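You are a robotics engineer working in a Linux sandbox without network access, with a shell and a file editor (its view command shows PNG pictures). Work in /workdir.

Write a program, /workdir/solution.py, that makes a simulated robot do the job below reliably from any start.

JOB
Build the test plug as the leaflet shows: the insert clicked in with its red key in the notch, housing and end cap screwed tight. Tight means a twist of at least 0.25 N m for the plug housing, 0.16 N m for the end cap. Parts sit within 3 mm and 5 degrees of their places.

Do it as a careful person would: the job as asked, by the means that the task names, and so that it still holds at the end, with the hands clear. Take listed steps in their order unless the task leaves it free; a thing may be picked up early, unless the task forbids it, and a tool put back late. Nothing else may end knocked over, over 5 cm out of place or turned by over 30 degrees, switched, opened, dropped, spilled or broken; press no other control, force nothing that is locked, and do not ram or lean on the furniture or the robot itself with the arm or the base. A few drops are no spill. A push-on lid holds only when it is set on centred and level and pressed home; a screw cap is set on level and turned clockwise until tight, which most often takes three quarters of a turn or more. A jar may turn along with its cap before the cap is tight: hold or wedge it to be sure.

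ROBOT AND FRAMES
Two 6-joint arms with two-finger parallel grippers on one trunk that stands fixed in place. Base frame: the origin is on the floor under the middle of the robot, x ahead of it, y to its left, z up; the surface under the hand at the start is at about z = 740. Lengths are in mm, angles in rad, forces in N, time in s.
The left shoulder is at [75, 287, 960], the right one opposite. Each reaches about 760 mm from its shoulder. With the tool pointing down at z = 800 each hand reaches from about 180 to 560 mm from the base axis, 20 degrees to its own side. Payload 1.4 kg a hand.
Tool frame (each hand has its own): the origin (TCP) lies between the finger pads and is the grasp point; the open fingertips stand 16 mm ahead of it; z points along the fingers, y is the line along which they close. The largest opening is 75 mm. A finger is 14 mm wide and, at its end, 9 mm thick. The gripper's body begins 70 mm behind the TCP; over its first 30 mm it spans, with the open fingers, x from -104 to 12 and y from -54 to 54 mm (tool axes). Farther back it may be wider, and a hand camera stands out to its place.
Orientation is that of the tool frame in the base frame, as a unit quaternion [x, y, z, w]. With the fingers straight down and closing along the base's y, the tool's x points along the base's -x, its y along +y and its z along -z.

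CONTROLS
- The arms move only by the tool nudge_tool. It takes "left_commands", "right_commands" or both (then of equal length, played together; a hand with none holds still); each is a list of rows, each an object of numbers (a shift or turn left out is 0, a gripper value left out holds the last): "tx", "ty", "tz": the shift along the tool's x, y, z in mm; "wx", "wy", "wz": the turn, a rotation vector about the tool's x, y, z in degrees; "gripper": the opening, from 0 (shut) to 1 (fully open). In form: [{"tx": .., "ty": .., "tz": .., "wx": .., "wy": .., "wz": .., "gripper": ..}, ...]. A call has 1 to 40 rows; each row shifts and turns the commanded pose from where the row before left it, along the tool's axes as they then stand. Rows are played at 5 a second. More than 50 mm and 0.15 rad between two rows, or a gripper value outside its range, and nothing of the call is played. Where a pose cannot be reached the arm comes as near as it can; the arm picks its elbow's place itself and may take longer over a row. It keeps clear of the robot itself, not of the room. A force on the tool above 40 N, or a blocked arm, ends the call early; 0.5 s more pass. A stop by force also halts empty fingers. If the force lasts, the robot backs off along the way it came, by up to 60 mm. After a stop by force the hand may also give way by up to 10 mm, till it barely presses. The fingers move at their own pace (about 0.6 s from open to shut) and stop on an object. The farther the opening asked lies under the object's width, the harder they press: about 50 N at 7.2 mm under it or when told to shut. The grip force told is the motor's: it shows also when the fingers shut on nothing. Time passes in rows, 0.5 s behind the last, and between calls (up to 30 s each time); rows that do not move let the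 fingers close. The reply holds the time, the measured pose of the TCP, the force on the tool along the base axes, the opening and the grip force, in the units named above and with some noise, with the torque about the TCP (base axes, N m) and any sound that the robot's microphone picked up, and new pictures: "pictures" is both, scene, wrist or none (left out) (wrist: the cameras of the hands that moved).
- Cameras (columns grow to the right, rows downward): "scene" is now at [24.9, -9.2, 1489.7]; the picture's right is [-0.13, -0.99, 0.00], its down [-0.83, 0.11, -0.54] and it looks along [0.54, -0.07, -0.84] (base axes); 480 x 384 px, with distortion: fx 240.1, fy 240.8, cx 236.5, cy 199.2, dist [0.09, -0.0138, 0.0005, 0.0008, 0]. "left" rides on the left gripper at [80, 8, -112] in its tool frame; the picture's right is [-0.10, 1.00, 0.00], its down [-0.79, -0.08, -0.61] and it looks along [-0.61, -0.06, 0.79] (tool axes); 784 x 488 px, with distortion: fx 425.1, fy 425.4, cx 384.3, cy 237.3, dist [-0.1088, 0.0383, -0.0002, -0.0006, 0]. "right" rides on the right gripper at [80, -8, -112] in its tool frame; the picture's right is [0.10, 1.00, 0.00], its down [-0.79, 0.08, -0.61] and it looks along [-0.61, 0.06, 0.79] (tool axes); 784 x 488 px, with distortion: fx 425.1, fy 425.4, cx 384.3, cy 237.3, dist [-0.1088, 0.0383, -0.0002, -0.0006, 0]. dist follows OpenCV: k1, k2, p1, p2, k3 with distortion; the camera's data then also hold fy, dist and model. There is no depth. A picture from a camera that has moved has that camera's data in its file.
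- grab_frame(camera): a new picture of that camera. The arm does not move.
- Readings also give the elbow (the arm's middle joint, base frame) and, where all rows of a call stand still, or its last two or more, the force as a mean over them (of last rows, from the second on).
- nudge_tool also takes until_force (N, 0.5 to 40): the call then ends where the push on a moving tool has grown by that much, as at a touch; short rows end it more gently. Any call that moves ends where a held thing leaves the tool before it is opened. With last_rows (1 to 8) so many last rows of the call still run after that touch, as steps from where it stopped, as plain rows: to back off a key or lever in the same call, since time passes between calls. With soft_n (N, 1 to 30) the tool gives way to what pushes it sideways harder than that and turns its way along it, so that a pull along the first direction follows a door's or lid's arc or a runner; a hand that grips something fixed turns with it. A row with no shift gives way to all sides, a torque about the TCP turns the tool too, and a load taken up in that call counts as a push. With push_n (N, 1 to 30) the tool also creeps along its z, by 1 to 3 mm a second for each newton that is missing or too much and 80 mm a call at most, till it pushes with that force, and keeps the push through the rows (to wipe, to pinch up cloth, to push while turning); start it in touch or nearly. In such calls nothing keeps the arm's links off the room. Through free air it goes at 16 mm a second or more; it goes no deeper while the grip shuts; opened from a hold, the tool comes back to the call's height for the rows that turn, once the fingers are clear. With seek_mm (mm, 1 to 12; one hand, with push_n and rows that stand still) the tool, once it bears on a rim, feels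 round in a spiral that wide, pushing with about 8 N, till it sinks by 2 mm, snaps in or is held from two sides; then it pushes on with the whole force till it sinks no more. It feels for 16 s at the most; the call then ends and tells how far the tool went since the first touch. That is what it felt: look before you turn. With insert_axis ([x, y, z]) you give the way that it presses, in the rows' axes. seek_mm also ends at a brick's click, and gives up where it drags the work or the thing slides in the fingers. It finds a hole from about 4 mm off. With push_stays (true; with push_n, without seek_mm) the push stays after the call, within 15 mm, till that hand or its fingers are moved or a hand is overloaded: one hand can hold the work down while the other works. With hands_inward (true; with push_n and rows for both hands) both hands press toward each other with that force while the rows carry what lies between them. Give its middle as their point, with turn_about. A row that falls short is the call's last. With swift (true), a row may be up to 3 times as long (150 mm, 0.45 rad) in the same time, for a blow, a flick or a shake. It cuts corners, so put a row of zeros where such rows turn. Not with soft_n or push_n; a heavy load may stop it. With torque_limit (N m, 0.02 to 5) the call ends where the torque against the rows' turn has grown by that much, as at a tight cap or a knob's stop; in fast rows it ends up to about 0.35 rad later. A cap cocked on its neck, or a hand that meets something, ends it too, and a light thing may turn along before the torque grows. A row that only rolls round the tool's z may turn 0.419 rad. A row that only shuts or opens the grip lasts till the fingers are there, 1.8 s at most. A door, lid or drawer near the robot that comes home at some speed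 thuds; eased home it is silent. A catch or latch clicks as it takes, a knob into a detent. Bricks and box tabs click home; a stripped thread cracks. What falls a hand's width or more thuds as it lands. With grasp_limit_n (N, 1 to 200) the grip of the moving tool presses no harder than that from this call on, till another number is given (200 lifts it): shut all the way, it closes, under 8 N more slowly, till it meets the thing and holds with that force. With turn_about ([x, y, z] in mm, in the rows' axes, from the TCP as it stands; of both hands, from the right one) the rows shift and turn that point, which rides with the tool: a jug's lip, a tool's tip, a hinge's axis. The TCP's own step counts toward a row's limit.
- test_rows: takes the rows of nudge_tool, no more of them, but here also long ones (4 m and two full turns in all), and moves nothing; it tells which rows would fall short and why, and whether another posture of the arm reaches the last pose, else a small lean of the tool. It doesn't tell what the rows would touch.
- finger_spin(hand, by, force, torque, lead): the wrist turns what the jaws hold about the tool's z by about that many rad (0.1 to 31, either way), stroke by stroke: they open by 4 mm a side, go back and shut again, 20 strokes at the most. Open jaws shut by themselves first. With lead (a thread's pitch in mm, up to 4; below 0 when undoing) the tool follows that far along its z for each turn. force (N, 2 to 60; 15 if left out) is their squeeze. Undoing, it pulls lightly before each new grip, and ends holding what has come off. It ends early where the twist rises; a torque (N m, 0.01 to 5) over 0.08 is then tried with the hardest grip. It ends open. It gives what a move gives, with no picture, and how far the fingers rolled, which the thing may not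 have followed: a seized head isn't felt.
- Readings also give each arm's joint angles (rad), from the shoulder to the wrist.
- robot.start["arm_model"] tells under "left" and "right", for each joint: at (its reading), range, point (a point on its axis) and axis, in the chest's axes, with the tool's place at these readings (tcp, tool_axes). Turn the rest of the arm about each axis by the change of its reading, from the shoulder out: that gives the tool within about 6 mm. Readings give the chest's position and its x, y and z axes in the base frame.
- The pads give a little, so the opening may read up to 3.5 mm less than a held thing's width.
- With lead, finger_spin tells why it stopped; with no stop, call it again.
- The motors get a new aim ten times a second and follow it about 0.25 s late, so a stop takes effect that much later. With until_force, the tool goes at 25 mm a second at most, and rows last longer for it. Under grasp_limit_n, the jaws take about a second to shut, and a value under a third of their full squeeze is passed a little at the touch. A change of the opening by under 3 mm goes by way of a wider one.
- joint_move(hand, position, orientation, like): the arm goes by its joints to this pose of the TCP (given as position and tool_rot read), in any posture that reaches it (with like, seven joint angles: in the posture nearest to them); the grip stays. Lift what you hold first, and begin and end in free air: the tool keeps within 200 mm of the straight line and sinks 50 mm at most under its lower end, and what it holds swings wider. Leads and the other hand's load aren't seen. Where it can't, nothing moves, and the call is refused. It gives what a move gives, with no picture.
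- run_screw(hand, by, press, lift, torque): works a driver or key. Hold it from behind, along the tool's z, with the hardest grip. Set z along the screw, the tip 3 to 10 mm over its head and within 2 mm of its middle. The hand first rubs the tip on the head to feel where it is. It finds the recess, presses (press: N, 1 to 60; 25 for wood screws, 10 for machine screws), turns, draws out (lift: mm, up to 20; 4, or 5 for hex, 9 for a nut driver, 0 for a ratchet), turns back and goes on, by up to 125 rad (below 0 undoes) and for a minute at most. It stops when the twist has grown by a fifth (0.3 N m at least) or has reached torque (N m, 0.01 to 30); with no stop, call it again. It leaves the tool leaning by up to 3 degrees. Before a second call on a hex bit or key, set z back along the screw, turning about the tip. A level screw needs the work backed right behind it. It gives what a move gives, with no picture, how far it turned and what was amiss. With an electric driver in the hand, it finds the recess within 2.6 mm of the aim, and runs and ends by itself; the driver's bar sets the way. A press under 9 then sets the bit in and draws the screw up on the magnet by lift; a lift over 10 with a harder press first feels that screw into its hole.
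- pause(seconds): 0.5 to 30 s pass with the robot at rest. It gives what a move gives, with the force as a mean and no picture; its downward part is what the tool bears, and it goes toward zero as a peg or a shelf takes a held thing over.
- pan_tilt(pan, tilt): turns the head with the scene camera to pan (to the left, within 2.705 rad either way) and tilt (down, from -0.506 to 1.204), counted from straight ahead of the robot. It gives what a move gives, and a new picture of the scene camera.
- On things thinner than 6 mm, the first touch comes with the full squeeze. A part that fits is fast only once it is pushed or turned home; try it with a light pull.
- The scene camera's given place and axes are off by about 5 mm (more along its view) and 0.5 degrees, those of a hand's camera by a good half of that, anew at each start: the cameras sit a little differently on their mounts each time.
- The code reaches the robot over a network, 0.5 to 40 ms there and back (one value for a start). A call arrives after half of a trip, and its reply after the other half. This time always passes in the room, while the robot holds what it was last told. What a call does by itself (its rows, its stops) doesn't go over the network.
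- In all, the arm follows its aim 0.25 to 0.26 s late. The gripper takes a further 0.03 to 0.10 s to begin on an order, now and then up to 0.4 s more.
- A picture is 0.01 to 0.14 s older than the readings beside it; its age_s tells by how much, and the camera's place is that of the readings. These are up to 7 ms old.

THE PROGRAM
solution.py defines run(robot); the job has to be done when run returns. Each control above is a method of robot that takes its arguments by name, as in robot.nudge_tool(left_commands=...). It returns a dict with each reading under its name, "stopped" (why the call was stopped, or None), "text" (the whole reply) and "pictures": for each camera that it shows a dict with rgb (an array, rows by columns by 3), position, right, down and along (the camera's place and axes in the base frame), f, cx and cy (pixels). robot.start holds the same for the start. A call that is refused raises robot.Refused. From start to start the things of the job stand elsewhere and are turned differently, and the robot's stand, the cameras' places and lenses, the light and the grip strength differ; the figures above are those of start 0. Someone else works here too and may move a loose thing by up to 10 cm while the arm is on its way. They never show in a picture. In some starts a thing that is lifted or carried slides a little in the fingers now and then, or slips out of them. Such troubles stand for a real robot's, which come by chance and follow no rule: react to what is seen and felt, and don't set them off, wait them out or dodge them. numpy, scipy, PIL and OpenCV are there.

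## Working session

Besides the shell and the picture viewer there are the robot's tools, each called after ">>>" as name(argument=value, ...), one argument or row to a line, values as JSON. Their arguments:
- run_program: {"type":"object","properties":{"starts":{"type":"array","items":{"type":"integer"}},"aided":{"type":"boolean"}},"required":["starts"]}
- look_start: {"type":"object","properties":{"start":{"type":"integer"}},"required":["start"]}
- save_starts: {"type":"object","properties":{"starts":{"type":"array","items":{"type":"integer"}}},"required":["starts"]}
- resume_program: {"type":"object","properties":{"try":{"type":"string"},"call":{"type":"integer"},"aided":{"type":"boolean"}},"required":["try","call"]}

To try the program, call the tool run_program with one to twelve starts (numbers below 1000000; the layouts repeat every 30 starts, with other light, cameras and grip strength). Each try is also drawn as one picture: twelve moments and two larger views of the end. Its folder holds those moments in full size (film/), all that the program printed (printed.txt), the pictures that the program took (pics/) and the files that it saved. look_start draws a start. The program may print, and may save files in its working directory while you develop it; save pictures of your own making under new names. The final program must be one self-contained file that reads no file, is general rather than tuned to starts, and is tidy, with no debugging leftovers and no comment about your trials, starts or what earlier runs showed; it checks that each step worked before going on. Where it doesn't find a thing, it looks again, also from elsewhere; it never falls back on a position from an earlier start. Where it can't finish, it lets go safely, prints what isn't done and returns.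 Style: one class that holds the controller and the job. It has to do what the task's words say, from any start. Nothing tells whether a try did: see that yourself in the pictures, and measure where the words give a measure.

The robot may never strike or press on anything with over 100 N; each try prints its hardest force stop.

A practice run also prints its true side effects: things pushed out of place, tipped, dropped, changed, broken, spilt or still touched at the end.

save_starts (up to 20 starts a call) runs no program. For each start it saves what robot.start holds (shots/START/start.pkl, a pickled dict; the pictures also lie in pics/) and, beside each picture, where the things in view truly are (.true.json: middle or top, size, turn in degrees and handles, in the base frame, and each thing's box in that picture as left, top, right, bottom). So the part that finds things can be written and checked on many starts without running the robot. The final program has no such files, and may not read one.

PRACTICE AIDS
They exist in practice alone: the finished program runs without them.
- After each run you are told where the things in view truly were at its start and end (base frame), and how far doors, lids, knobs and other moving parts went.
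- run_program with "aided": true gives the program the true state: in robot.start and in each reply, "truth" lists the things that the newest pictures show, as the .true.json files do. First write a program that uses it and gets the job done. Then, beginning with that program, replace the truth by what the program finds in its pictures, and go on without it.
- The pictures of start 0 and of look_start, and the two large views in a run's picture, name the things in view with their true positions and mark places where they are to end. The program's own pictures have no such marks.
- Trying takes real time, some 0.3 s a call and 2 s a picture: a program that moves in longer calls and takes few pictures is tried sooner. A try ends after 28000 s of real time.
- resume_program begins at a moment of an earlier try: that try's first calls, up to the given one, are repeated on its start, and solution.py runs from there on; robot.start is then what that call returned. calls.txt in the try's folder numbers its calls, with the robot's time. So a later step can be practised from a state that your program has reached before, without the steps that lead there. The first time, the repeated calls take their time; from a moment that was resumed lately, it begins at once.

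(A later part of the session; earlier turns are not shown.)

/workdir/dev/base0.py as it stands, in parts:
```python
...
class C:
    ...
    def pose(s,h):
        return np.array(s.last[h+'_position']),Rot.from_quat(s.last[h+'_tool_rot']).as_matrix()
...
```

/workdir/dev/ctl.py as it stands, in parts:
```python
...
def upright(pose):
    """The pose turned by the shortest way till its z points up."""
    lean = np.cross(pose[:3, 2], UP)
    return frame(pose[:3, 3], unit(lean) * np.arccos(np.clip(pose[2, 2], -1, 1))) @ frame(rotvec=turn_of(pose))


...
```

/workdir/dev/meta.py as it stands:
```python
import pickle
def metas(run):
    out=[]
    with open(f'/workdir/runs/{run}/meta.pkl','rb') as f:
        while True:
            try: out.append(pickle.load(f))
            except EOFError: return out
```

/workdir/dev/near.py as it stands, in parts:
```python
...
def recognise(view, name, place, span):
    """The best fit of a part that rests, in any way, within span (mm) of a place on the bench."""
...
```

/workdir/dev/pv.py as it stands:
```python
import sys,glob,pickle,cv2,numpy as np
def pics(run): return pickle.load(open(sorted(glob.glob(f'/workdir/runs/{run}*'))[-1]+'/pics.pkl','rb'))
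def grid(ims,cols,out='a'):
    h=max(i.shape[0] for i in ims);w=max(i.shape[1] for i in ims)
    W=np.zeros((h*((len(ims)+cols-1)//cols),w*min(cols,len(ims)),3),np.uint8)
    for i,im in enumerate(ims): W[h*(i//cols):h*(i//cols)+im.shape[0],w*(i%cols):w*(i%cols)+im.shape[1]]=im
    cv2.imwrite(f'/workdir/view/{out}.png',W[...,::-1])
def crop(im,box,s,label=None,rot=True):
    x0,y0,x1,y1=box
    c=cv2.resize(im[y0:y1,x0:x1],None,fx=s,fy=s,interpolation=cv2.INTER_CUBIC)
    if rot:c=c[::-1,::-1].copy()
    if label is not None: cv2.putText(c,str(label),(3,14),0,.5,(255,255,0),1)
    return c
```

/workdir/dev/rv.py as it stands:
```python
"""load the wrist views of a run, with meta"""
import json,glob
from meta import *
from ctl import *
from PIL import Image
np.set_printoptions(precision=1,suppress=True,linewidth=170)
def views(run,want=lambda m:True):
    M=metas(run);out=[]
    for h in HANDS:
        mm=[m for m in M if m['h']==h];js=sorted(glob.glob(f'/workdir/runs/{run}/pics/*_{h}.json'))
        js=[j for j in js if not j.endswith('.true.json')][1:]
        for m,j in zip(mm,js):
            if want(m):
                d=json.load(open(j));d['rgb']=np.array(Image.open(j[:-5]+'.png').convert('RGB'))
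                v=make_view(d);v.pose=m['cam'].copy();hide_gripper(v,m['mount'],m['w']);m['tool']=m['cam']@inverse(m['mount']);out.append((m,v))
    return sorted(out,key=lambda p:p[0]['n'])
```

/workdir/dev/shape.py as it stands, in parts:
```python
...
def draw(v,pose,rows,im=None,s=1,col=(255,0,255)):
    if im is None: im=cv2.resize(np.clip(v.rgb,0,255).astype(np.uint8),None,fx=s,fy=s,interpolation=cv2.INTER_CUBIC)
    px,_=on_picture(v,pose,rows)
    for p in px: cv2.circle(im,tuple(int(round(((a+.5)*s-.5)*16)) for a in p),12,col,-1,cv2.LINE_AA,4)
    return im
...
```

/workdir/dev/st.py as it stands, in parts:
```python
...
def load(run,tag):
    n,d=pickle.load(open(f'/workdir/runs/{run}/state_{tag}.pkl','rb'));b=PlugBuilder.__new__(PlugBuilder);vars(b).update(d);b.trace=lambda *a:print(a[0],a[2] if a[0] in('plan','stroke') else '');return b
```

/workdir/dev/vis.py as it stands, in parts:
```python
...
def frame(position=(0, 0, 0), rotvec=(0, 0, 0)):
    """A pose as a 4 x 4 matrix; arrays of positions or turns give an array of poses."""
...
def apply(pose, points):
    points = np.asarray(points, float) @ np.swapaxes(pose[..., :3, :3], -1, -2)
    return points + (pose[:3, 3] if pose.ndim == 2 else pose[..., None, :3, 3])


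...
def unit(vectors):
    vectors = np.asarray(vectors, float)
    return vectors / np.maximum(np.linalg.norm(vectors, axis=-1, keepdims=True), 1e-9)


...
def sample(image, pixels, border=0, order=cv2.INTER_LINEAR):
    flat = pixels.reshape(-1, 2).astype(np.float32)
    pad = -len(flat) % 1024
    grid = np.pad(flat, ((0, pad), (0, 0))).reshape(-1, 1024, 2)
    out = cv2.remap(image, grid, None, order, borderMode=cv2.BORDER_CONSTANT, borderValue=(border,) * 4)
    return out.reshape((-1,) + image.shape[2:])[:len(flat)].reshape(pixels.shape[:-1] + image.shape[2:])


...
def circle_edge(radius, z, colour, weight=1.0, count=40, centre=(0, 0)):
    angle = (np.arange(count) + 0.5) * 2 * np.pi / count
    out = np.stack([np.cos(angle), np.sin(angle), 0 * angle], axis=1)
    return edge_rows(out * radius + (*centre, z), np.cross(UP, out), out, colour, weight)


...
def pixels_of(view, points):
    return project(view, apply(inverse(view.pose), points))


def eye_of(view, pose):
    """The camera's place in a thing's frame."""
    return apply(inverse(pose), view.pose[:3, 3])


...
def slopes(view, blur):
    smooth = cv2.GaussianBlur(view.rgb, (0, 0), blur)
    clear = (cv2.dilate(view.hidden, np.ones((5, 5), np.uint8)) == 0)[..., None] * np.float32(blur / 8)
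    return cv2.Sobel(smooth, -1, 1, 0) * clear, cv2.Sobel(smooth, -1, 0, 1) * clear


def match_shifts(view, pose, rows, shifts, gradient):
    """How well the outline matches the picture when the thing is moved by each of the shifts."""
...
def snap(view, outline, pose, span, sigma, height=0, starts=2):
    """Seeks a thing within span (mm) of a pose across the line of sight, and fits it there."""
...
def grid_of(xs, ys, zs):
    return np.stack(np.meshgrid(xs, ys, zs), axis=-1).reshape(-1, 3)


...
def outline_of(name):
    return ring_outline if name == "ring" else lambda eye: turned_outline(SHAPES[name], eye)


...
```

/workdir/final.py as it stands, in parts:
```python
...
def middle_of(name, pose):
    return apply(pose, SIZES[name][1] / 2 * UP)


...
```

```bash
cd /workdir; grep -h "DROP\|survey\|ERROR\|plan\|END\|Traceback\|!" runs/050_*/out.txt | grep -v "torque grew" | cut -c1-190
```

```text
16 plan ring 3.1 right az 315 tilt 10 
27 DROP ring [ 4.8  0.  11.3]
36 survey ring m 0.74 s 0.74/1.00 rel [  7.2 -15.4  60.3] mid [470.7 -88.1 804.3] tilt 54 TRUE ([465.0, -89.0, 804.0], 54)  f0.78/1.00 f0.77/0.98 f0.82/1.00
36 plan ring 11.1 right az 315 tilt 30 
49 DROP ring [-2.7 35.3  8.4]
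58 survey ring m 0.28 s 0.28/0.96 rel [  4.  -57.5  23.7] mid [503.7 -60.5 767.4] tilt 65 TRUE ([316.0, -255.0, 742.0], 0)  f0.80/1.00 f0.81/1.00 f0.82/1.00
58 plan ring 30.5 left az 165 tilt -50 ('PUT', array([ 331.6, -131.7,  754. ]))
65 plan ring 29.5 left az 165 tilt -45 ('PUT', array([ 327.4, -124. ,  754. ]))
67 ERROR the ring is no longer where it was seen
76 survey ring m 0.27 s 0.27/0.93 rel [-18.8  62.1  25.8] mid [ 428.9 -156.9  768.9] tilt 81 TRUE ([316.0, -255.0, 742.0], 0)  f0.80/1.00 f0.80/1.00 f0.84/1.00
80 plan ring 3.0 right az 330 tilt 0 
110 plan insert 3.0 right az 195 tilt 25 
122 DROP insert [30.7 12.1  2.9]
131 survey insert m 0.79 s 0.79/0.84 rel [ 59.3 -49.2  10.3] mid [435.6  -3.1 752.7] tilt 91 TRUE ([437.0, -11.0, 752.0], 90)  f0.80/1.00 f0.81/0.97 f0.81/0.99
131 plan insert 9.8 right az 0 tilt 55 ('PUT', array([ 368.5, -180.5,  782.5]))
   ! 144 ['heard: thud', 'stopped in row 13 (right hand): the held thing left the tool; the commanded pose is now the measured one']
144 ERROR the insert slipped out of the fingers
152 survey insert m 0.42 s 0.42/1.00 rel [49.6 51.7 14. ] mid [ 406.5 -117.2  754.8] tilt 94 TRUE ([424.0, 270.0, 14.0], 90)  f0.81/1.00 f0.83/0.98 f0.80/1.00
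152 plan insert inf left az 0 tilt 0 
152 ERROR neither hand can get at the insert
160 survey insert m 0.43 s 0.43/1.00 rel [ 48.8 -53.    2.3] mid [479.7 -42.8 746.3] tilt 87 TRUE ([424.0, 270.0, 14.0], 90)  f0.79/1.00 f0.83/1.00 f0.81/1.00
160 plan insert inf left az 0 tilt 0 
160 ERROR neither hand can get at the insert
168 survey insert m 0.45 s 0.46/1.00 rel [ 6.3 52.9  3.5] mid [ 401.7 -114.2  745.7] tilt 91 TRUE ([424.0, 270.0, 14.0], 90)  f0.83/1.00 f0.80/1.00 f0.88/1.00
168 plan insert inf left az 0 tilt 0 
168 ERROR neither hand can get at the insert
176 survey insert m 0.45 s 0.45/1.00 rel [  7.  -52.3   4.7] mid [474.5 -38.  746.6] tilt 92 TRUE ([424.0, 270.0, 14.0], 90)  f0.80/1.00 f0.79/1.00 f0.88/1.00
176 plan insert inf left az 0 tilt 0 
176 ERROR neither hand can get at the insert
184 survey insert m 0.35 s 0.35/1.00 rel [  8.7 -47.9  19.1] mid [505.7 -73.6 759.8] tilt 95 TRUE ([424.0, 270.0, 14.0], 90)  f0.80/1.00 f0.81/1.00 f0.84/1.00
184 plan insert inf left az 0 tilt 0 
186 plan cap 8.8 right az 30 tilt 25 ('PUT', array([ 368.6, -266.2,  761.1]))
250 ERROR the insert was not found
258 survey insert m 0.38 s 0.38/0.95 rel [-6.6 51.6 10.2] mid [ 446.8 -156.2  756.7] tilt 81 TRUE ([424.0, 270.0, 14.0], 90)  f0.80/1.00 f0.81/0.97 f0.82/1.00
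258 plan insert 27.2 right az 285 tilt 60 ('PUT', array([ 323.6, -120.4,  782.5]))
269 ERROR the fingers missed the insert
277 survey insert m 0.42 s 0.42/1.00 rel [ 7.8 51.   9.3] mid [ 402.  -111.7  751.5] tilt 91 TRUE ([424.0, 270.0, 14.0], 90)  f0.83/1.00 f0.74/1.00 f0.81/1.00
277 plan insert inf left az 0 tilt 0 
277 ERROR neither hand can get at the insert
END t 1106 real 1232
16 plan ring 4.2 right az 135 tilt -10 
23 plan ring 4.2 right az 135 tilt -10 
35 DROP ring [ 4.8  0.  11.3]
45 survey ring m 0.67 s 0.67/1.00 rel [ 8.5  9.9 62.3] mid [406.6  69.4 806.2] tilt 63 TRUE ([409.0, 70.0, 807.0], 61)  f0.75/1.00 f0.66/0.99 f0.84/1.00
45 plan ring 4.4 left az 165 tilt -10 
56 DROP ring [-2.7 35.3  8.4]
65 survey ring m 0.72 s 0.72/1.00 rel [ 0.6 43.5 24.7] mid [389.1  39.1 769. ] tilt 50 TRUE ([392.0, 39.0, 769.0], 50)  f0.82/1.00 f0.86/1.00 f0.80/1.00
65 plan ring 6.1 left az 210 tilt 0 
74 ERROR the fingers missed the ring
82 survey ring m 0.72 s 0.72/1.00 rel [ 0.6 43.5 24.8] mid [389.2  39.  769.1] tilt 50 TRUE ([392.0, 39.0, 769.0], 50)  f0.87/1.00 f0.83/1.00 f0.80/1.00
82 plan ring 6.9 left az 0 tilt 15 
108 plan insert 3.7 left az 270 tilt 20 
121 DROP insert [30.7 12.1  2.9]
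130 survey insert m 0.77 s 0.80/0.47 rel [ 71.7 103.1  10.8] mid [303.9  72.1 753.2] tilt 91 TRUE ([308.0, 72.0, 754.0], 90)  f0.82/1.00 f0.86/1.00 f0.79/1.00
130 plan insert 7.8 left az 0 tilt 55 ('PUT', array([331.7,   3.4, 782.5]))
   ! 140 ['stopped in row 30 (left hand): the held thing left the tool; the commanded pose is now the measured one']
140 ERROR the insert slipped out of the fingers
148 survey insert m 0.47 s 0.47/1.00 rel [ 48.7 -52.8   2. ] mid [442.2 124.8 746. ] tilt 87 TRUE ([308.0, 6.0, 752.0], 90)  f0.78/1.00 f0.86/1.00 f0.89/1.00
148 plan insert inf left az 0 tilt 0 
150 plan housing 7.1 left az 0 tilt 0 ('PUT', array([511.8, 160.3, 774. ]))
   ! 159 ['stopped in row 8 (left hand): the held thing left the tool; the commanded pose is now the measured one']
159 ERROR the housing slipped out of the fingers
167 plan insert 22.8 right az 240 tilt -90 ('PUT', array([ 346.8, -106.9,  763. ]))
185 plan insert 12.7 right az 240 tilt -45 ('PUT', array([336.8,  -9.7, 783.8]))
204 plan insert 0.8 left az 210 tilt 0 
218 DROP insert [2.1 0.6 8. ]
227 survey insert m 0.73 s 0.73/0.93 rel [-82.9 -38.5  10.5] mid [518.   61.  753.2] tilt 91 TRUE ([520.0, 62.0, 753.0], 90)  f0.83/1.00 f0.86/1.00 f0.79/1.00
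227 plan insert 24.9 right az 285 tilt 125 ('PUT', array([286.4,  62.1, 761.2]))
248 plan insert 9.1 left az 165 tilt -50 ('PUT', array([290.2,  62.2, 783.2]))
266 plan insert 0.0 left az 135 tilt 0 
   ! 293 ['heard: snap']
301 plan sleeve 3.7 left az 0 tilt 30 
315 DROP sleeve [ 5.   0.2 10. ]
   ! 316 ['heard: thud']
324 survey sleeve m 0.53 s 0.54/1.00 rel [ 54.9 -17.7   7. ] mid [402.7 114.2 751.9] tilt 78 TRUE ([327.0, 179.0, 752.0], 88)  f0.82/1.00 f0.78/1.00 f0.74/1.00
324 plan sleeve inf left az 0 tilt 0 
326 plan housing 7.0 left az 75 tilt 0 ('PUT', array([331.7, -19.8, 774. ]))
357 plan sleeve 9.9 left az 0 tilt 60 ('PUT', array([288.8,  63.1, 758.7]))
376 plan sleeve 0.0 left az 60 tilt 0 
387 DROP sleeve [-0.4 -2.5  8.2]
396 survey sleeve m 0.84 s 0.84/0.98 rel [-81.7 -73.1  -2.5] mid [531.1  64.  750.8] tilt 0 TRUE ([533.0, 65.0, 751.0], 0)  f0.82/1.00 f0.78/1.00 f0.72/1.00
396 plan sleeve 1.7 left az 225 tilt 15 
432 plan housing 0.0 left az 330 tilt 0 
   ! 441 ['stopped in row 9 (left hand): the held thing left the tool; the commanded pose is now the measured one']
441 ERROR the housing slipped out of the fingers
449 survey housing m 0.47 s 0.47/0.92 rel [-14.7  18.1  79.9] mid [397.9  26.2 815.5] tilt 104 TRUE ([353.0, -4.0, 771.0], 0)  f0.76/1.00 f0.72/1.00 f0.84/1.00
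453 plan housing 0.3 left az 255 tilt 0 
464 ERROR the sleeve is no longer in place
476 survey sleeve m 0.75 s 0.75/1.00 rel [ 0.3  0.2 87.6] mid [421.2  70.7 840.9] tilt 0 TRUE ([424.0, 71.0, 841.0], 0)  h0.77/0.82 f0.65/1.00 f0.72/0.98 f0.72/1.00
480 plan housing 0.0 left az 315 tilt 0 
   ! 489 ['stopped in row 12 (left hand): the held thing left the tool; the commanded pose is now the measured one']
489 ERROR the housing slipped out of the fingers
497 survey housing m 0.48 s 0.48/0.97 rel [ 41.9 -34.7  46.9] mid [435.6 105.8 804.5] tilt 61 TRUE ([489.0, 180.0, 771.0], 0)  f0.78/1.00 f0.78/1.00 f0.84/1.00
497 plan housing 27.6 left az 315 tilt 85 ('PUT', array([511.5, 154.7, 771. ]))
499 ERROR the housing is no longer where it was seen
508 survey housing m 0.49 s 0.49/0.97 rel [ 12.7 -25.2  87.5] mid [410.7 117.7 818.2] tilt 113 TRUE ([489.0, 180.0, 771.0], 0)  f0.73/1.00 f0.79/1.00 f0.77/1.00
508 plan housing 22.1 left az 180 tilt -70 ('PUT', array([439. , 208.3, 770.4]))
511 ERROR the housing is no longer where it was seen
519 survey housing m 0.36 s 0.36/0.97 rel [22.2 60.8 71.9] mid [378.6  54.6 838.8] tilt 38 TRUE ([489.0, 180.0, 771.0], 0)  f0.78/1.00 f0.76/1.00 f0.82/1.00
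523 plan housing 0.3 left az 60 tilt 0 
   ! 532 ['stopped in row 10 (left hand): the held thing left the tool; the commanded pose is now the measured one']
532 ERROR the housing slipped out of the fingers
540 survey housing m 0.45 s 0.45/0.98 rel [-13.5 -55.6  28.2] mid [449.6 122.6 773.6] tilt 85 TRUE ([488.0, 159.0, 771.0], 0)  f0.83/1.00 f0.79/1.00 f0.78/1.00
544 plan housing 0.4 left az 345 tilt 0 
555 ERROR the sleeve is no longer in place
567 survey sleeve m 0.78 s 0.78/1.00 rel [ 0.5  0.2 88. ] mid [421.3  71.2 841.1] tilt 0 TRUE ([424.0, 71.0, 841.0], 0)  h0.78/0.79 f0.65/1.00 f0.72/1.00 f0.73/1.00
571 plan housing -0.0 left az 90 tilt 0 
582 DROP housing [ 1.5  2.3 11.7]
591 survey housing m 0.67 s 0.67/1.00 rel [-0.2 -0.  69.9] mid [422.4  70.7 843.2] tilt 1 TRUE ([424.0, 71.0, 843.0], 0)  f0.55/1.00 f0.58/1.00 f0.56/1.00
640 plan cap 0.0 left az 270 tilt 0 
651 DROP cap [4.7 2.8 4.8]
   ! 652 ['heard: thud']
661 survey cap m 0.65 s 0.65/0.94 rel [68.2 37.7  1.6] mid [347.3  92.9 753.9] tilt 2 TRUE ([350.0, 92.0, 750.0], 180)  f0.84/1.00 f0.83/1.00 f0.77/1.00
661 plan cap 2.9 right az 90 tilt -15 
673 DROP cap [-1.2 -4.7  2. ]
683 survey cap m 0.62 s 0.62/0.79 rel [ -0.5  -4.1 145.2] mid [426.3  74.3 878.2] tilt 171 TRUE ([429.0, 74.0, 878.0], 174)  f0.65/1.00 f0.62/0.99 f0.68/1.00
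683 plan cap 24.4 left az 195 tilt 145 ('PUT', array([286.9,  61.8, 762.7]))
698 plan cap 0.0 left az 255 tilt 0 
784 ERROR the cap would not go on
883 ERROR the cap would not go on
895 plan cap 1.1 left az 300 tilt 0 
991 ERROR the cap would not go on
1092 ERROR the cap would not go on
1104 plan cap 0.6 left az 345 tilt 0 
1125 ERROR the left arm does not reach
   ! 1126 ['heard: thud', 'stopped in row 12 (left hand): the held thing left the tool; the commanded pose is now the measured one']
1126 ERROR the cap slipped out of the fingers
1134 survey cap m 0.39 s 0.43/1.00 rel [ 20.5 -38.9  44.8] mid [428.1 106.5 789.9] tilt 74 TRUE ([577.0, -36.0, 761.0], 78)  f0.81/1.00 f0.85/0.99 f0.83/1.00
1134 plan cap 29.7 left az 195 tilt -90 ('PUT', array([435. , 204.4, 767. ]))
1136 ERROR the cap is no longer where it was seen
1145 survey cap m 0.39 s 0.39/0.89 rel [ 14.5 -70.2   2.4] mid [466.2 136.1 751.6] tilt 47 TRUE ([577.0, -36.0, 761.0], 78)  f0.82/1.00 f0.85/1.00 f0.80/1.00
1145 plan cap 5.5 left az 0 tilt 25 
1148 ERROR the cap is no longer where it was seen
END t 3496 real 3600
```

```bash
cd /workdir; sed -n '/^432 plan/,/^441 ERROR/p;/^453 plan/,/^464 ERROR/p;/^480 plan/,/^489 ERROR/p' runs/050_start114/out.txt | cut -c1-170; sed -n '436,442p;485,490p' runs/050_start114/calls.txt | cut -c1-250; sed -n '/^131 plan/,/^144 ERROR/p' runs/050_start113/out.txt | cut -c1-170; sed -n '138,145p' runs/050_start113/calls.txt | cut -c1-250
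```

```text
432 plan housing 0.0 left az 330 tilt 0 
434 pick housing l h 0.80/1.00 [334.5 -16.8 742.7] [0.3 0.2] 
436 pick housing l h 0.78/1.00 [334.5 -17.3 742.8] [0.2 0.4] 
438 pick housing l h 0.77/1.00 [334.  -17.3 742.8] [0.3 0.4] 
   ! 441 ['stopped in row 9 (left hand): the held thing left the tool; the commanded pose is now the measured one']
441 ERROR the housing slipped out of the fingers
453 plan housing 0.3 left az 255 tilt 0 
455 pick housing l h 0.80/1.00 [348.6  -5.7 743. ] [-0.2  0.1] 
457 pick housing l h 0.79/1.00 [348.   -6.2 743.2] [-0.2  0.2] 
459 pick housing l h 0.74/1.00 [348.4  -5.7 743.5] [-0.2  0.1] 
463    at [ -1.5   2.4 126.7] [-0.1 -1.1]   h0.77/0.82 f0.79/0.56 G [ 1.4  0.1 34.6]
464 inspect l s 0.49/1.00 [421.1  71.4 831.2] [0.1 1.1]  f0.80/0.54
464    at [ 0.8 -0.3 88.4] [ 0.8 -0.8]   G [ 1.4  0.1 34.6]
464 ERROR the sleeve is no longer in place
480 plan housing 0.0 left az 315 tilt 0 
482 pick housing l h 0.78/1.00 [512.  235.4 739.9] [ 0.1 -0.7] 
484 pick housing l h 0.80/1.00 [511.9 234.7 740.1] [ 0.1 -0.6] 
486 pick housing l h 0.74/1.00 [511.9 234.8 739.9] [ 0.1 -0.7] 
   ! 489 ['stopped in row 12 (left hand): the held thing left the tool; the commanded pose is now the measured one']
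489 ERROR the housing slipped out of the fingers
436 1396.4 s grab_frame
437 1399.5 s nudge_tool
438 1399.5 s grab_frame
439 1400.9 s nudge_tool
440 1402.9 s nudge_tool
441 1405.5 s nudge_tool
442 1406.6 s nudge_tool
485 1581.7 s nudge_tool
486 1581.7 s grab_frame
487 1583.6 s nudge_tool
488 1585.6 s nudge_tool
489 1588.8 s nudge_tool
490 1590.1 s nudge_tool
131 plan insert 9.8 right az 0 tilt 55 ('PUT', array([ 368.5, -180.5,  782.5]))
133 pick insert r i 0.75/1.00 [452.  -18.3 754.9] [-39.8  41.2] 
135 pick insert r i 0.75/1.00 [453.3 -20.  756.2] [-39.6  41.4] 
137 pick insert r i 0.70/1.00 [453.1 -19.5 755. ] [-39.7  41.2] 
   ! 144 ['heard: thud', 'stopped in row 13 (right hand): the held thing left the tool; the commanded pose is now the measured one']
144 ERROR the insert slipped out of the fingers
138 482.0 s nudge_tool
139 483.6 s nudge_tool
140 485.1 s nudge_tool
141 486.7 s nudge_tool
142 487.8 s nudge_tool
143 489.8 s nudge_tool
144 493.2 s nudge_tool
145 494.5 s nudge_tool
```

```bash
cd /workdir; sed -n '/^683 plan/,/^730 /p' runs/050_start114/out.txt | cut -c1-170 | head -40; cat dev/ovs.py; ls runs/050_start114 | grep -c . ; ls runs/050_start114 | grep "ov6[5-9]\|ov70"
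```

```text
683 plan cap 24.4 left az 195 tilt 145 ('PUT', array([286.9,  61.8, 762.7]))
685 pick cap l c 0.69/1.00 [426.3  73.2 889.3] [6.4 6.2] 
687 pick cap l c 0.65/1.00 [427.1  75.3 888.6] [6.2 6.9] 
689 pick cap l c 0.61/1.00 [426.2  74.9 888.7] [6.8 5.1] 
698 examine l c 0.71/1.00 [287.2  18.6 743.4] [0.9 4. ]  h0.67/0.67
698 plan cap 0.0 left az 255 tilt 0 
700 pick cap l c 0.71/1.00 [286.3  18.1 745.6] [0.5 3.2] 
702 pick cap l c 0.65/1.00 [285.4  17.9 746.4] [0.8 3.6] 
704 pick cap l c 0.56/1.00 [285.6  17.7 747. ] [0.6 4.9] 
708    at [  0.1   0.5 138.4] [-0.  -2.6]   h0.69/0.61 f0.83/0.58 G [-1.7  0.1 27.4]
710    at [ -0.3  -1.5 132.9] [ 0.  -0.4]   h0.69/0.62 f0.83/0.57 G [-1.6  0.1 27.3]
712    at [ -0.3  -0.3 130.7] [-0.1  0. ]   h0.69/0.62 f0.82/0.57 G [-1.6  0.1 27.3]
714    at [ -0.6  -0.5 123.4] [0.5 0.2]   h0.70/0.62 f0.83/0.55 G [-1.7  0.1 27.3]
716    at [ -0.9  -0.5 123.6] [1.  0.2]   h0.67/0.62 f0.83/0.55 G [-1.5  0.2 27.2]
719    at [  0.4  -0.4 130.3] [0.2 0.2]   h0.69/0.62 f0.83/0.56 G [-1.6  0.1 27.3]
721    at [  0.4  -0.5 123.6] [0.5 0.2]   h0.68/0.63 f0.83/0.54 G [-1.6  0.1 27.3]
723    at [ -0.1  -0.6 123.5] [0.8 0.3]   h0.70/0.62 f0.84/0.55 G [-1.6  0.1 27.2]
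726    at [  0.2  -2.7 128.2] [-0.2 -0.3]   h0.70/0.62 f0.81/0.56 G [-1.7  0.1 27.3]
728    at [  1.7   0.2 129.2] [ 0.2 -0.2]   h0.67/0.62 f0.83/0.56 G [-1.5  0.2 27.2]
730    at [ -0.5  -1.1 132.7] [0.3 0.1]   h0.69/0.62 f0.82/0.57 G [-1.6  0.1 27.3]
"""ovs.py run n n n [-b x0,y0,x1,y1] [-s scale] : montage of overlays"""
from pv import *
a=sys.argv[1:];box=(480,220,1080,820);sc=.8
if '-b' in a: i=a.index('-b');box=tuple(map(int,a[i+1].split(',')));del a[i:i+2]
if '-s' in a: i=a.index('-s');sc=float(a[i+1]);del a[i:i+2]
d=sorted(glob.glob(f'/workdir/runs/{a[0]}'))[-1]
ims=[crop(cv2.imread(f'{d}/ov%03d.jpg'%int(n))[...,::-1],box,sc,n,False) for n in a[1:]]
grid(ims,max(1,min(len(ims),int(1500/ims[0].shape[1]))))
466
ov650.jpg
ov656.jpg
ov658.jpg
ov661.jpg
ov663.jpg
ov665.jpg
ov667.jpg
ov672.jpg
ov678.jpg
ov680.jpg
ov683.jpg
ov685.jpg
ov687.jpg
ov689.jpg
ov693.jpg
ov698.jpg
ov700.jpg
ov702.jpg
ov704.jpg
ov708.jpg
```

```bash
cd /workdir; rm -f view/a.png; python3 - <<'E'
import cv2,numpy as np
d='runs/050_start114/'
a=cv2.imread(d+'sv661.jpg');b=cv2.imread(d+'sv683.jpg')
r=[cv2.resize(cv2.imread(d+'ov%03d.jpg'%n)[188:868,424:1144],(360,340)) for n in (693,698,704)]
cv2.imwrite('view/a.png',np.vstack([a,b,np.hstack(r)]))
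E
```

```text
(no output)
```

View /workdir/view/a.png

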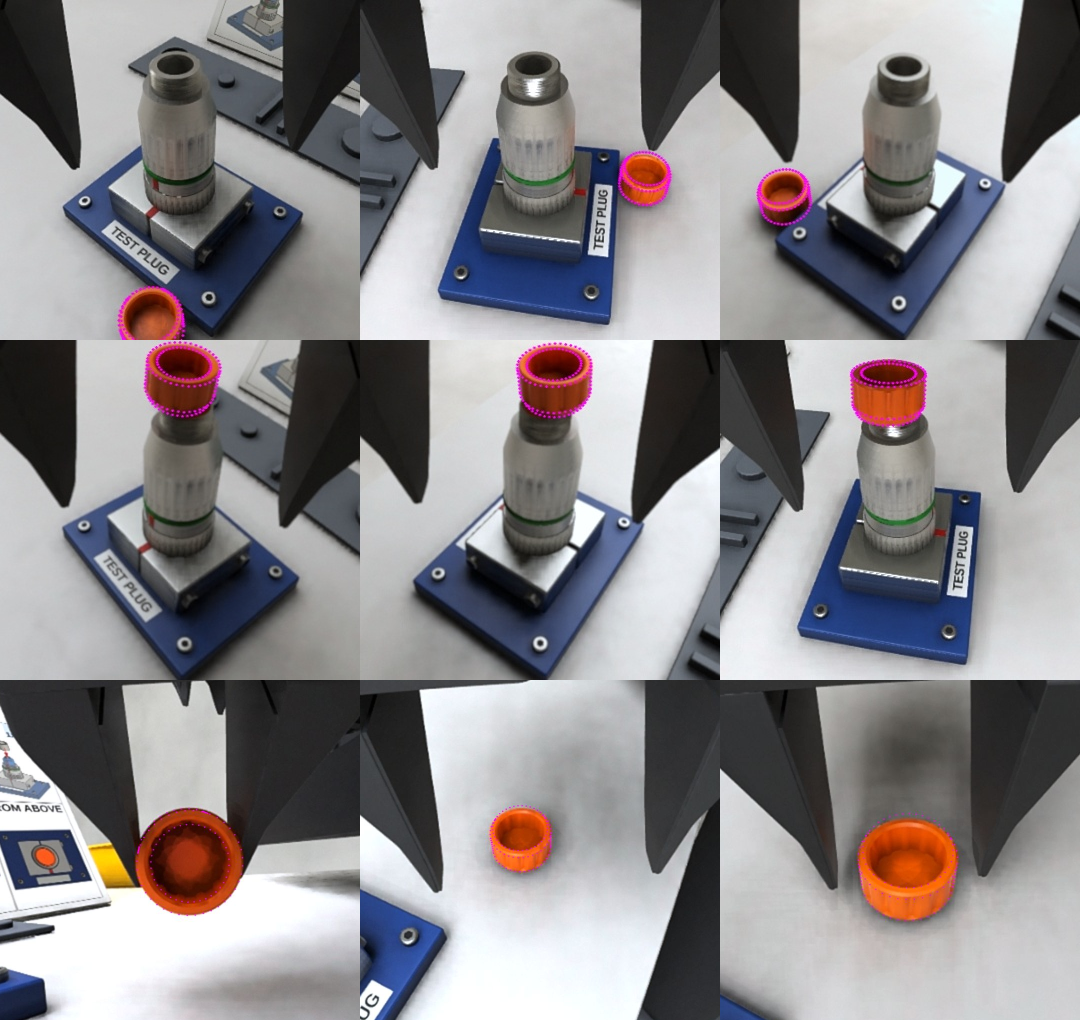

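```bash
cd /workdir; cat > dev/tcap.py <<'E'
from rv import *
H=19.4
def feats(v,P):
    flipped=P@frame((0,0,H),(np.pi,0,0));Q=P if eye_of(v,P)[2]<H/2 else flipped
    st=np.arange(-1.5,1.6,0.5);sh=grid_of(st,st,[0])@Q[:3,:3].T
    out=[]
    for col in (DARK,ANY):
        out.append(match_shifts(v,Q,circle_edge(12.5,0,col),sh,slopes(v,1.2)).max())
    g=sample(v.rgb.mean(-1),pixels_of(v,apply(Q,np.vstack([circle_edge(r,0,ANY)[:,:3] for r in (5,8,11)]))))
    out.append(g.std()/g.mean());out.append(-unit(eye_of(v,Q))[2])
    return out
for run in sys.argv[1:]:
  for m,v in views(run,lambda m:'cap' in m['truth'] and not m['held']):
    t=m['truth']['cap'];c=np.array(t['centre'],float)
    if c[2]>770 or np.linalg.norm(v.pose[:3,3]-c)>260: continue
    u=pixels_of(v,c)
    if not(60<u[0]<720 and 40<u[1]<400) or v.hidden[int(u[1]),int(u[0])]: continue
    r=recognise(v,'cap',np.r_[c[:2],c[2]-9.7],12)
    print(run[-3:],m['n'],'true tilt',t['tilt'],'fit tilt %.0f m %.2f'%(np.degrees(np.arccos(r.pose[2,2])),r.merit),np.round(feats(v,r.pose),2).tolist())
E
time python3 dev/tcap.py 050_start114 050_start113 2>&1 | tail -50
```

```text
Traceback (most recent call last):
  File "/workdir/dev/tcap.py", line 12, in <module>
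    for run in sys.argv[1:]:
               ^^^
NameError: name 'sys' is not defined. Did you forget to import 'sys'?
real	0m0.843s
user	0m0.695s
sys	0m0.142s
```

```bash
cd /workdir; sed -i '1a import sys' dev/tcap.py; time python3 dev/tcap.py 050_start114 050_start113 2>&1 | tail -60
```

```text
114 170 true tilt 0 fit tilt 4 m 0.19 [0.01, 0.09, 0.02, 0.84]
114 172 true tilt 0 fit tilt 176 m 0.21 [0.05, 0.05, 0.23, 0.83]
114 174 true tilt 0 fit tilt 7 m 0.26 [0.32, 0.44, 0.06, 0.68]
114 185 true tilt 0 fit tilt 89 m 0.36 [0.09, 0.41, 0.27, 0.0]
114 187 true tilt 0 fit tilt 174 m 0.32 [0.17, 0.28, 0.4, 0.33]
114 189 true tilt 0 fit tilt 14 m 0.26 [0.15, 0.15, 0.28, 0.4]
114 191 true tilt 0 fit tilt 13 m 0.40 [0.26, 0.54, 0.16, 0.0]
114 204 true tilt 0 fit tilt 85 m 0.14 [0.01, 0.03, 0.06, 0.03]
114 207 true tilt 0 fit tilt 82 m 0.41 [0.42, 0.8, 0.05, 0.0]
114 209 true tilt 0 fit tilt 87 m 0.16 [0.05, 0.07, 0.2, 0.39]
114 211 true tilt 0 fit tilt 90 m 0.15 [0.05, 0.16, 0.08, 0.53]
114 434 true tilt 0 fit tilt 2 m 0.16 [0.07, 0.18, 0.09, 0.84]
114 436 true tilt 0 fit tilt 89 m 0.19 [0.25, 0.25, 0.03, 0.25]
114 438 true tilt 0 fit tilt 89 m 0.15 [0.1, 0.17, 0.18, 0.2]
114 453 true tilt 0 fit tilt 96 m 0.40 [0.43, 0.59, 0.12, 0.05]
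114 455 true tilt 0 fit tilt 84 m 0.54 [0.48, 0.91, 0.06, 0.0]
114 457 true tilt 0 fit tilt 85 m 0.50 [0.46, 0.88, 0.03, 0.0]
114 459 true tilt 0 fit tilt 88 m 0.23 [0.26, 0.26, 0.13, 0.14]
114 640 true tilt 0 fit tilt 81 m 0.31 [0.1, 0.43, 0.3, 0.27]
114 642 true tilt 0 fit tilt 85 m 0.50 [0.21, 0.64, 0.04, -0.0]
114 644 true tilt 0 fit tilt 86 m 0.21 [0.2, 0.38, 0.95, 0.4]
114 646 true tilt 0 fit tilt 87 m 0.20 [0.42, 0.5, 0.27, 0.16]
114 663 true tilt 180 fit tilt 13 m 0.43 [0.11, 0.24, 0.27, 1.0]
114 665 true tilt 180 fit tilt 3 m 0.51 [0.57, 0.63, 0.25, 0.96]
114 667 true tilt 180 fit tilt 1 m 0.55 [0.57, 0.62, 0.27, 0.98]
114 698 true tilt 180 fit tilt 16 m 0.30 [0.23, 0.27, 0.25, 0.87]
114 700 true tilt 180 fit tilt 1 m 0.44 [0.11, 0.51, 0.34, 0.88]
114 702 true tilt 180 fit tilt 19 m 0.34 [0.12, 0.2, 0.63, 0.84]
114 704 true tilt 180 fit tilt 2 m 0.34 [0.24, 0.31, 0.33, 0.85]
114 895 true tilt 180 fit tilt 16 m 0.37 [0.14, 0.21, 0.19, 0.75]
114 897 true tilt 180 fit tilt 87 m 0.25 [0.17, 0.41, 0.77, 0.0]
114 899 true tilt 180 fit tilt 5 m 0.29 [0.29, 0.55, 0.37, 0.82]
114 901 true tilt 180 fit tilt 10 m 0.28 [0.32, 0.51, 0.26, 0.87]
114 1104 true tilt 180 fit tilt 19 m 0.38 [0.06, 0.13, 0.7, 0.89]
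114 1106 true tilt 180 fit tilt 3 m 0.39 [0.22, 0.35, 0.42, 0.87]
114 1108 true tilt 180 fit tilt 17 m 0.42 [0.16, 0.21, 0.35, 0.73]
114 1110 true tilt 180 fit tilt 14 m 0.59 [0.45, 0.49, 0.4, 0.92]
113 18 true tilt 0 fit tilt 1 m 0.80 [0.08, 0.33, 0.06, 0.75]
113 20 true tilt 0 fit tilt 1 m 0.73 [0.19, 0.32, 0.05, 0.67]
113 22 true tilt 0 fit tilt 1 m 0.73 [0.19, 0.3, 0.05, 0.63]
113 186 true tilt 0 fit tilt 1 m 0.77 [0.21, 0.4, 0.02, 0.56]
113 188 true tilt 0 fit tilt 0 m 0.72 [0.06, 0.33, 0.04, 0.63]
113 190 true tilt 0 fit tilt 0 m 0.69 [0.08, 0.32, 0.11, 0.55]
113 192 true tilt 0 fit tilt 1 m 0.65 [0.08, 0.28, 0.2, 0.48]
real	0m55.706s
user	1m32.161s
sys	0m1.873s
```

```bash
cd /workdir; ls runs/050_start114/pics | grep png | tr '\n' ' ' | cut -c1-1500; ls runs/050_start114/pics | grep -c png; ls runs/050_start113/pics | grep -c png; python3 - <<'E'
import sys;sys.path.insert(0,'dev')
from meta import *
print(len(metas('050_start114')),len(metas('050_start113')))
E
ls runs/049_start111/pics | grep -c png;  ls runs/050_start114/pics | tail -5
```

```text
000_left.png 000_right.png 000_scene.png 005_scene.png 006_scene.png 009_left.png 012_left.png 015_left.png 018_left.png 021_left.png 024_left.png 029_right.png 032_right.png 035_right.png 038_right.png 040_right.png 043_right.png 050_right.png 057_right.png 060_right.png 064_left.png 067_left.png 069_left.png 071_left.png 076_left.png 083_left.png 086_left.png 088_left.png 091_left.png 093_left.png 095_left.png 1000_left.png 1002_left.png 1005_left.png 1007_left.png 1009_left.png 1011_left.png 1014_left.png 1016_left.png 1019_left.png 1021_left.png 1023_left.png 1025_left.png 1028_left.png 1030_left.png 1032_left.png 1034_left.png 1036_left.png 1038_left.png 103_left.png 1041_left.png 1043_left.png 1045_left.png 1048_left.png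 1050_left.png 1054_left.png 1056_left.png 1058_left.png 1060_left.png 1062_left.png 1064_left.png 1066_left.png 1069_left.png 106_left.png 1071_left.png 1073_left.png 1075_left.png 1077_left.png 1079_left.png 1081_left.png 1083_left.png 1086_left.png 1088_left.png 108_left.png 1091_left.png 1093_left.png 1095_left.png 1097_left.png 1100_left.png 1102_left.png 1104_left.png 1107_left.png 1109_left.png 1111_left.png 1113_left.png 1116_left.png 1118_left.png 111_left.png 1120_left.png 1122_left.png 1124_left.png 1126_left.png 1129_left.png 1131_left.png 1133_left.png 1135_left.png 1137_left.png 1139_left.png 113_left.png 1141_left.png 1143_left.png 1145_left.png 1148_left.png 1150_left.png 1152_left.png 1156_left.png 115_left.png 1163_scene.png 1165_left.p
432
109
412 101
72
994_left.png
996_left.json
996_left.png
998_left.json
998_left.png
```

```bash
cd /workdir; sed -i "s|js=sorted(glob.glob(f'/workdir/runs/{run}/pics/\*_{h}.json'))|js=sorted(glob.glob(f'/workdir/runs/{run}/pics/*_{h}.json'),key=lambda j:int(j.split('/')[-1].split('_')[0]))|" dev/rv.py; time python3 dev/tcap.py 050_start114 2>&1 | tail -60
```

```text
114 170 true tilt 0 fit tilt 1 m 0.74 [0.22, 0.28, 0.04, 0.82]
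114 172 true tilt 0 fit tilt 1 m 0.73 [0.22, 0.28, 0.02, 0.77]
114 174 true tilt 0 fit tilt 1 m 0.73 [0.22, 0.27, 0.03, 0.71]
114 185 true tilt 0 fit tilt 1 m 0.78 [0.21, 0.33, 0.2, 0.84]
114 187 true tilt 0 fit tilt 1 m 0.70 [0.34, 0.6, 0.04, 0.29]
114 189 true tilt 0 fit tilt 2 m 0.70 [0.37, 0.65, 0.06, 0.17]
114 191 true tilt 0 fit tilt 1 m 0.72 [0.24, 0.55, 0.05, 0.13]
114 204 true tilt 0 fit tilt 1 m 0.73 [0.22, 0.28, 0.04, 0.84]
114 207 true tilt 0 fit tilt 1 m 0.77 [0.23, 0.33, 0.04, 0.77]
114 209 true tilt 0 fit tilt 1 m 0.75 [0.22, 0.31, 0.05, 0.73]
114 211 true tilt 0 fit tilt 1 m 0.76 [0.23, 0.31, 0.06, 0.68]
114 434 true tilt 0 fit tilt 1 m 0.76 [0.14, 0.27, 0.04, 0.85]
114 436 true tilt 0 fit tilt 1 m 0.76 [0.14, 0.26, 0.04, 0.82]
114 438 true tilt 0 fit tilt 1 m 0.73 [0.14, 0.26, 0.03, 0.76]
114 453 true tilt 0 fit tilt 1 m 0.80 [0.26, 0.39, 0.04, 0.64]
114 455 true tilt 0 fit tilt 0 m 0.81 [0.18, 0.23, 0.26, 0.7]
114 457 true tilt 0 fit tilt 1 m 0.80 [0.18, 0.22, 0.3, 0.64]
114 459 true tilt 0 fit tilt 2 m 0.64 [0.07, 0.08, 0.28, 0.6]
114 640 true tilt 0 fit tilt 1 m 0.81 [0.17, 0.3, 0.07, 0.85]
114 642 true tilt 0 fit tilt 2 m 0.79 [0.18, 0.27, 0.09, 0.89]
114 644 true tilt 0 fit tilt 1 m 0.79 [0.12, 0.27, 0.09, 0.86]
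114 646 true tilt 0 fit tilt 1 m 0.77 [0.02, 0.25, 0.09, 0.82]
114 663 true tilt 180 fit tilt 15 m 0.64 [0.59, 0.64, 0.24, 0.99]
114 665 true tilt 180 fit tilt 2 m 0.59 [0.52, 0.59, 0.27, 0.96]
114 667 true tilt 180 fit tilt 2 m 0.60 [0.56, 0.61, 0.27, 0.96]
114 698 true tilt 180 fit tilt 4 m 0.70 [0.5, 0.55, 0.28, 0.82]
114 700 true tilt 180 fit tilt 3 m 0.69 [0.46, 0.51, 0.2, 0.86]
114 702 true tilt 180 fit tilt 3 m 0.64 [0.26, 0.41, 0.21, 0.83]
114 704 true tilt 180 fit tilt 14 m 0.58 [0.18, 0.37, 0.23, 0.58]
114 895 true tilt 180 fit tilt 5 m 0.61 [0.35, 0.48, 0.24, 0.77]
114 897 true tilt 180 fit tilt 2 m 0.70 [0.46, 0.54, 0.26, 0.89]
114 899 true tilt 180 fit tilt 15 m 0.64 [0.23, 0.35, 0.25, 0.67]
114 901 true tilt 180 fit tilt 2 m 0.57 [0.2, 0.36, 0.25, 0.82]
114 1104 true tilt 180 fit tilt 1 m 0.68 [0.54, 0.61, 0.44, 0.87]
114 1106 true tilt 180 fit tilt 2 m 0.67 [0.51, 0.56, 0.43, 0.88]
114 1108 true tilt 180 fit tilt 15 m 0.64 [0.31, 0.35, 0.38, 0.68]
114 1110 true tilt 180 fit tilt 13 m 0.62 [0.25, 0.37, 0.35, 0.65]
real	1m32.332s
user	1m57.155s
sys	0m1.992s
```

```bash
cd /workdir; cat > dev/tcap2.py <<'E'
import sys,pickle
from rv import *
from shape import draw
H=19.4
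try: D=pickle.load(open('dev/caps.pkl','rb'))
except OSError:
    D=[]
    for run in ('050_start114','050_start113'):
      for m,v in views(run,lambda m:'cap' in m['truth'] and not m['held'] and m['n'] in (170,185,187,204,453,455,640,646,18,186,190,663,667,698,700,704,895,897,899,1104,1108)):
        t=m['truth']['cap'];c=np.array(t['centre'],float)
        if np.linalg.norm(v.pose[:3,3]-c)>260: continue
        r=recognise(v,'cap',np.r_[c[:2],c[2]-9.7],12);D.append((m['n'],t,v,r.pose))
    pickle.dump(D,open('dev/caps.pkl','wb'))
ims=[]
for n,t,v,P in D:
    if t['tilt']<90 or n not in (663,698,700,704,897,1104): continue
    Q=upright(P)@frame((0,0,H),(np.pi,0,0));Q[2,3]=740+H
    r=snap(v,outline_of('cap'),Q,5,(4,4,3,.05,.05,.05),H/2)
    im=draw(v,r.pose,outline_of('cap')(eye_of(v,r.pose)),None,4);u=(4*pixels_of(v,middle_of('cap',r.pose))).astype(int)
    ims.append(np.pad(im,((300,300),(300,300),(0,0)))[u[1]+70:u[1]+530,u[0]+70:u[0]+530][::-1,::-1,::-1]);print(n,r.merit,r.pose[:3,3],r.pose[:3,2])
cv2.imwrite('view/a.png',np.vstack([np.hstack(ims[:3]),np.hstack(ims[3:6])]))
E
rm -f view/a.png; python3 dev/tcap2.py
```

```text
663 0.5572441229762511 [345.9   95.72 763.99] [-0.02  0.04 -1.  ]
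698 0.7253411165461825 [287.36  19.53 758.41] [-0.01 -0.07 -1.  ]
700 0.6813331349188745 [286.14  18.34 760.88] [ 0.01  0.01 -1.  ]
704 0.6062665608939741 [285.47  18.07 761.41] [-0.   -0.03 -1.  ]
897 0.6213427702941127 [272.52 -19.49 761.13] [-0.01 -0.02 -1.  ]
1104 0.6664984642683098 [331.28 -90.56 762.54] [ 0.05 -0.01 -1.  ]
```

View /workdir/view/a.png

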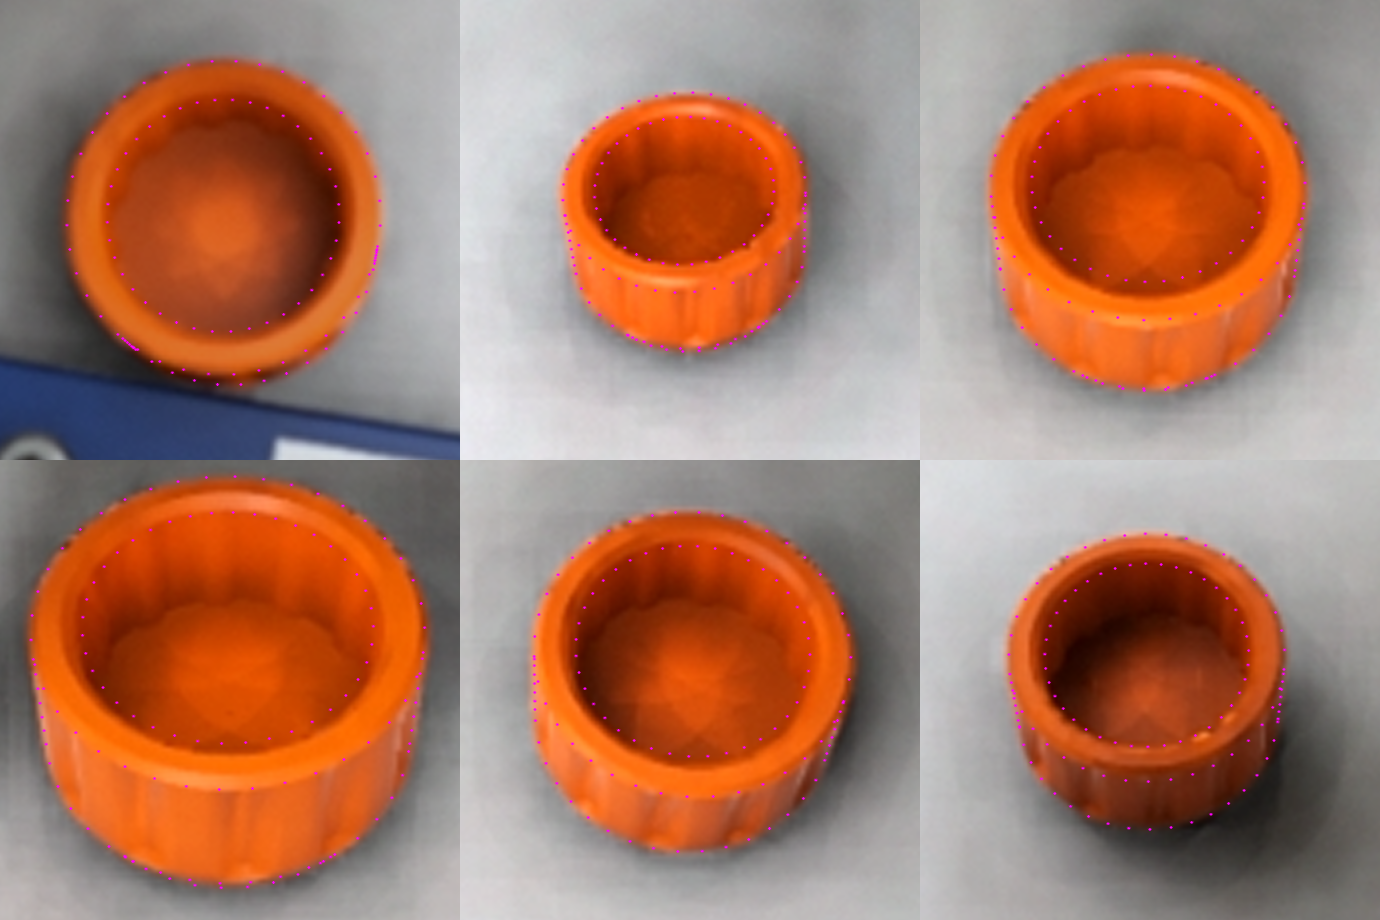

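```bash
cd /workdir; cat > dev/tcap3.py <<'E'
import sys,pickle,glob
from rv import *
H=19.4
D=pickle.load(open('dev/caps.pkl','rb'))
def feat(v,P):
    z=H*(eye_of(v,P)[2]>H/2);g=v.rgb.mean(-1)
    def ring(rs): return np.array([sample(g,pixels_of(v,apply(P,circle_edge(r,z,ANY)[:,:3]))) for r in rs])
    a=np.median(ring((9,10,11)).mean(0)/ring((13,14,15)).mean(0))
    b=np.median(ring((8,9.5,11)).min(0)/ring((13,14,14.6)).max(0))
    c=np.median(ring((6,8,10)).mean(0)/ring((13.5,14.5)).max(0))
    return np.round([a,b,c,abs(unit(eye_of(v,P)-z*UP)[2])],2).tolist()
for n,t,v,P in D: print(n,t['tilt'],'fit %.0f'%np.degrees(np.arccos(P[2,2])),feat(v,P))
for f in sorted(glob.glob('runs/050*/sv*.pkl')):
    d=pickle.load(open(f,'rb'))
    if d['name']=='cap' and np.linalg.norm(middle_of('cap',d['pose'])-d['truth']['centre'])<10:
        for v in d['views']:
            v=SimpleNamespace(**v);v.rgb=np.float32(v.rgb);print(f[-9:],d['truth']['tilt'],feat(v,d['pose']))
E
python3 dev/tcap3.py
```

```text
170 0 fit 1 [0.98, 0.97, 0.97, 0.82]
185 0 fit 1 [1.04, 0.97, 1.0, 0.84]
187 0 fit 1 [0.91, 0.88, 0.9, 0.29]
204 0 fit 1 [0.97, 0.95, 0.96, 0.84]
453 0 fit 1 [0.98, 0.97, 0.99, 0.64]
455 0 fit 0 [0.99, 0.97, 0.99, 0.7]
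640 0 fit 1 [0.98, 0.95, 0.97, 0.85]
646 0 fit 1 [1.02, 0.98, 1.0, 0.82]
663 180 fit 15 [0.69, 0.6, 0.73, 0.99]
667 180 fit 2 [0.75, 0.58, 0.71, 0.96]
698 180 fit 4 [0.83, 0.67, 0.7, 0.82]
700 180 fit 3 [0.88, 0.74, 0.79, 0.86]
704 180 fit 14 [1.01, 0.91, 0.92, 0.58]
895 180 fit 5 [0.87, 0.75, 0.79, 0.77]
897 180 fit 2 [0.84, 0.67, 0.69, 0.89]
899 180 fit 15 [0.95, 0.83, 0.82, 0.67]
1104 180 fit 1 [0.44, 0.32, 0.33, 0.87]
1108 180 fit 15 [0.72, 0.59, 0.63, 0.68]
18 0 fit 1 [1.03, 0.97, 0.97, 0.75]
186 0 fit 1 [1.0, 0.96, 0.97, 0.56]
190 0 fit 0 [1.0, 0.94, 0.95, 0.55]
sv661.pkl 180 [0.41, 0.31, 0.35, 0.9]
sv661.pkl 180 [0.82, 0.64, 0.7, 0.74]
sv661.pkl 180 [0.5, 0.29, 0.33, 0.74]
sv683.pkl 174 [0.39, 0.29, 0.31, 0.58]
sv683.pkl 174 [0.4, 0.28, 0.29, 0.58]
sv683.pkl 174 [0.78, 0.72, 0.75, 0.35]
```

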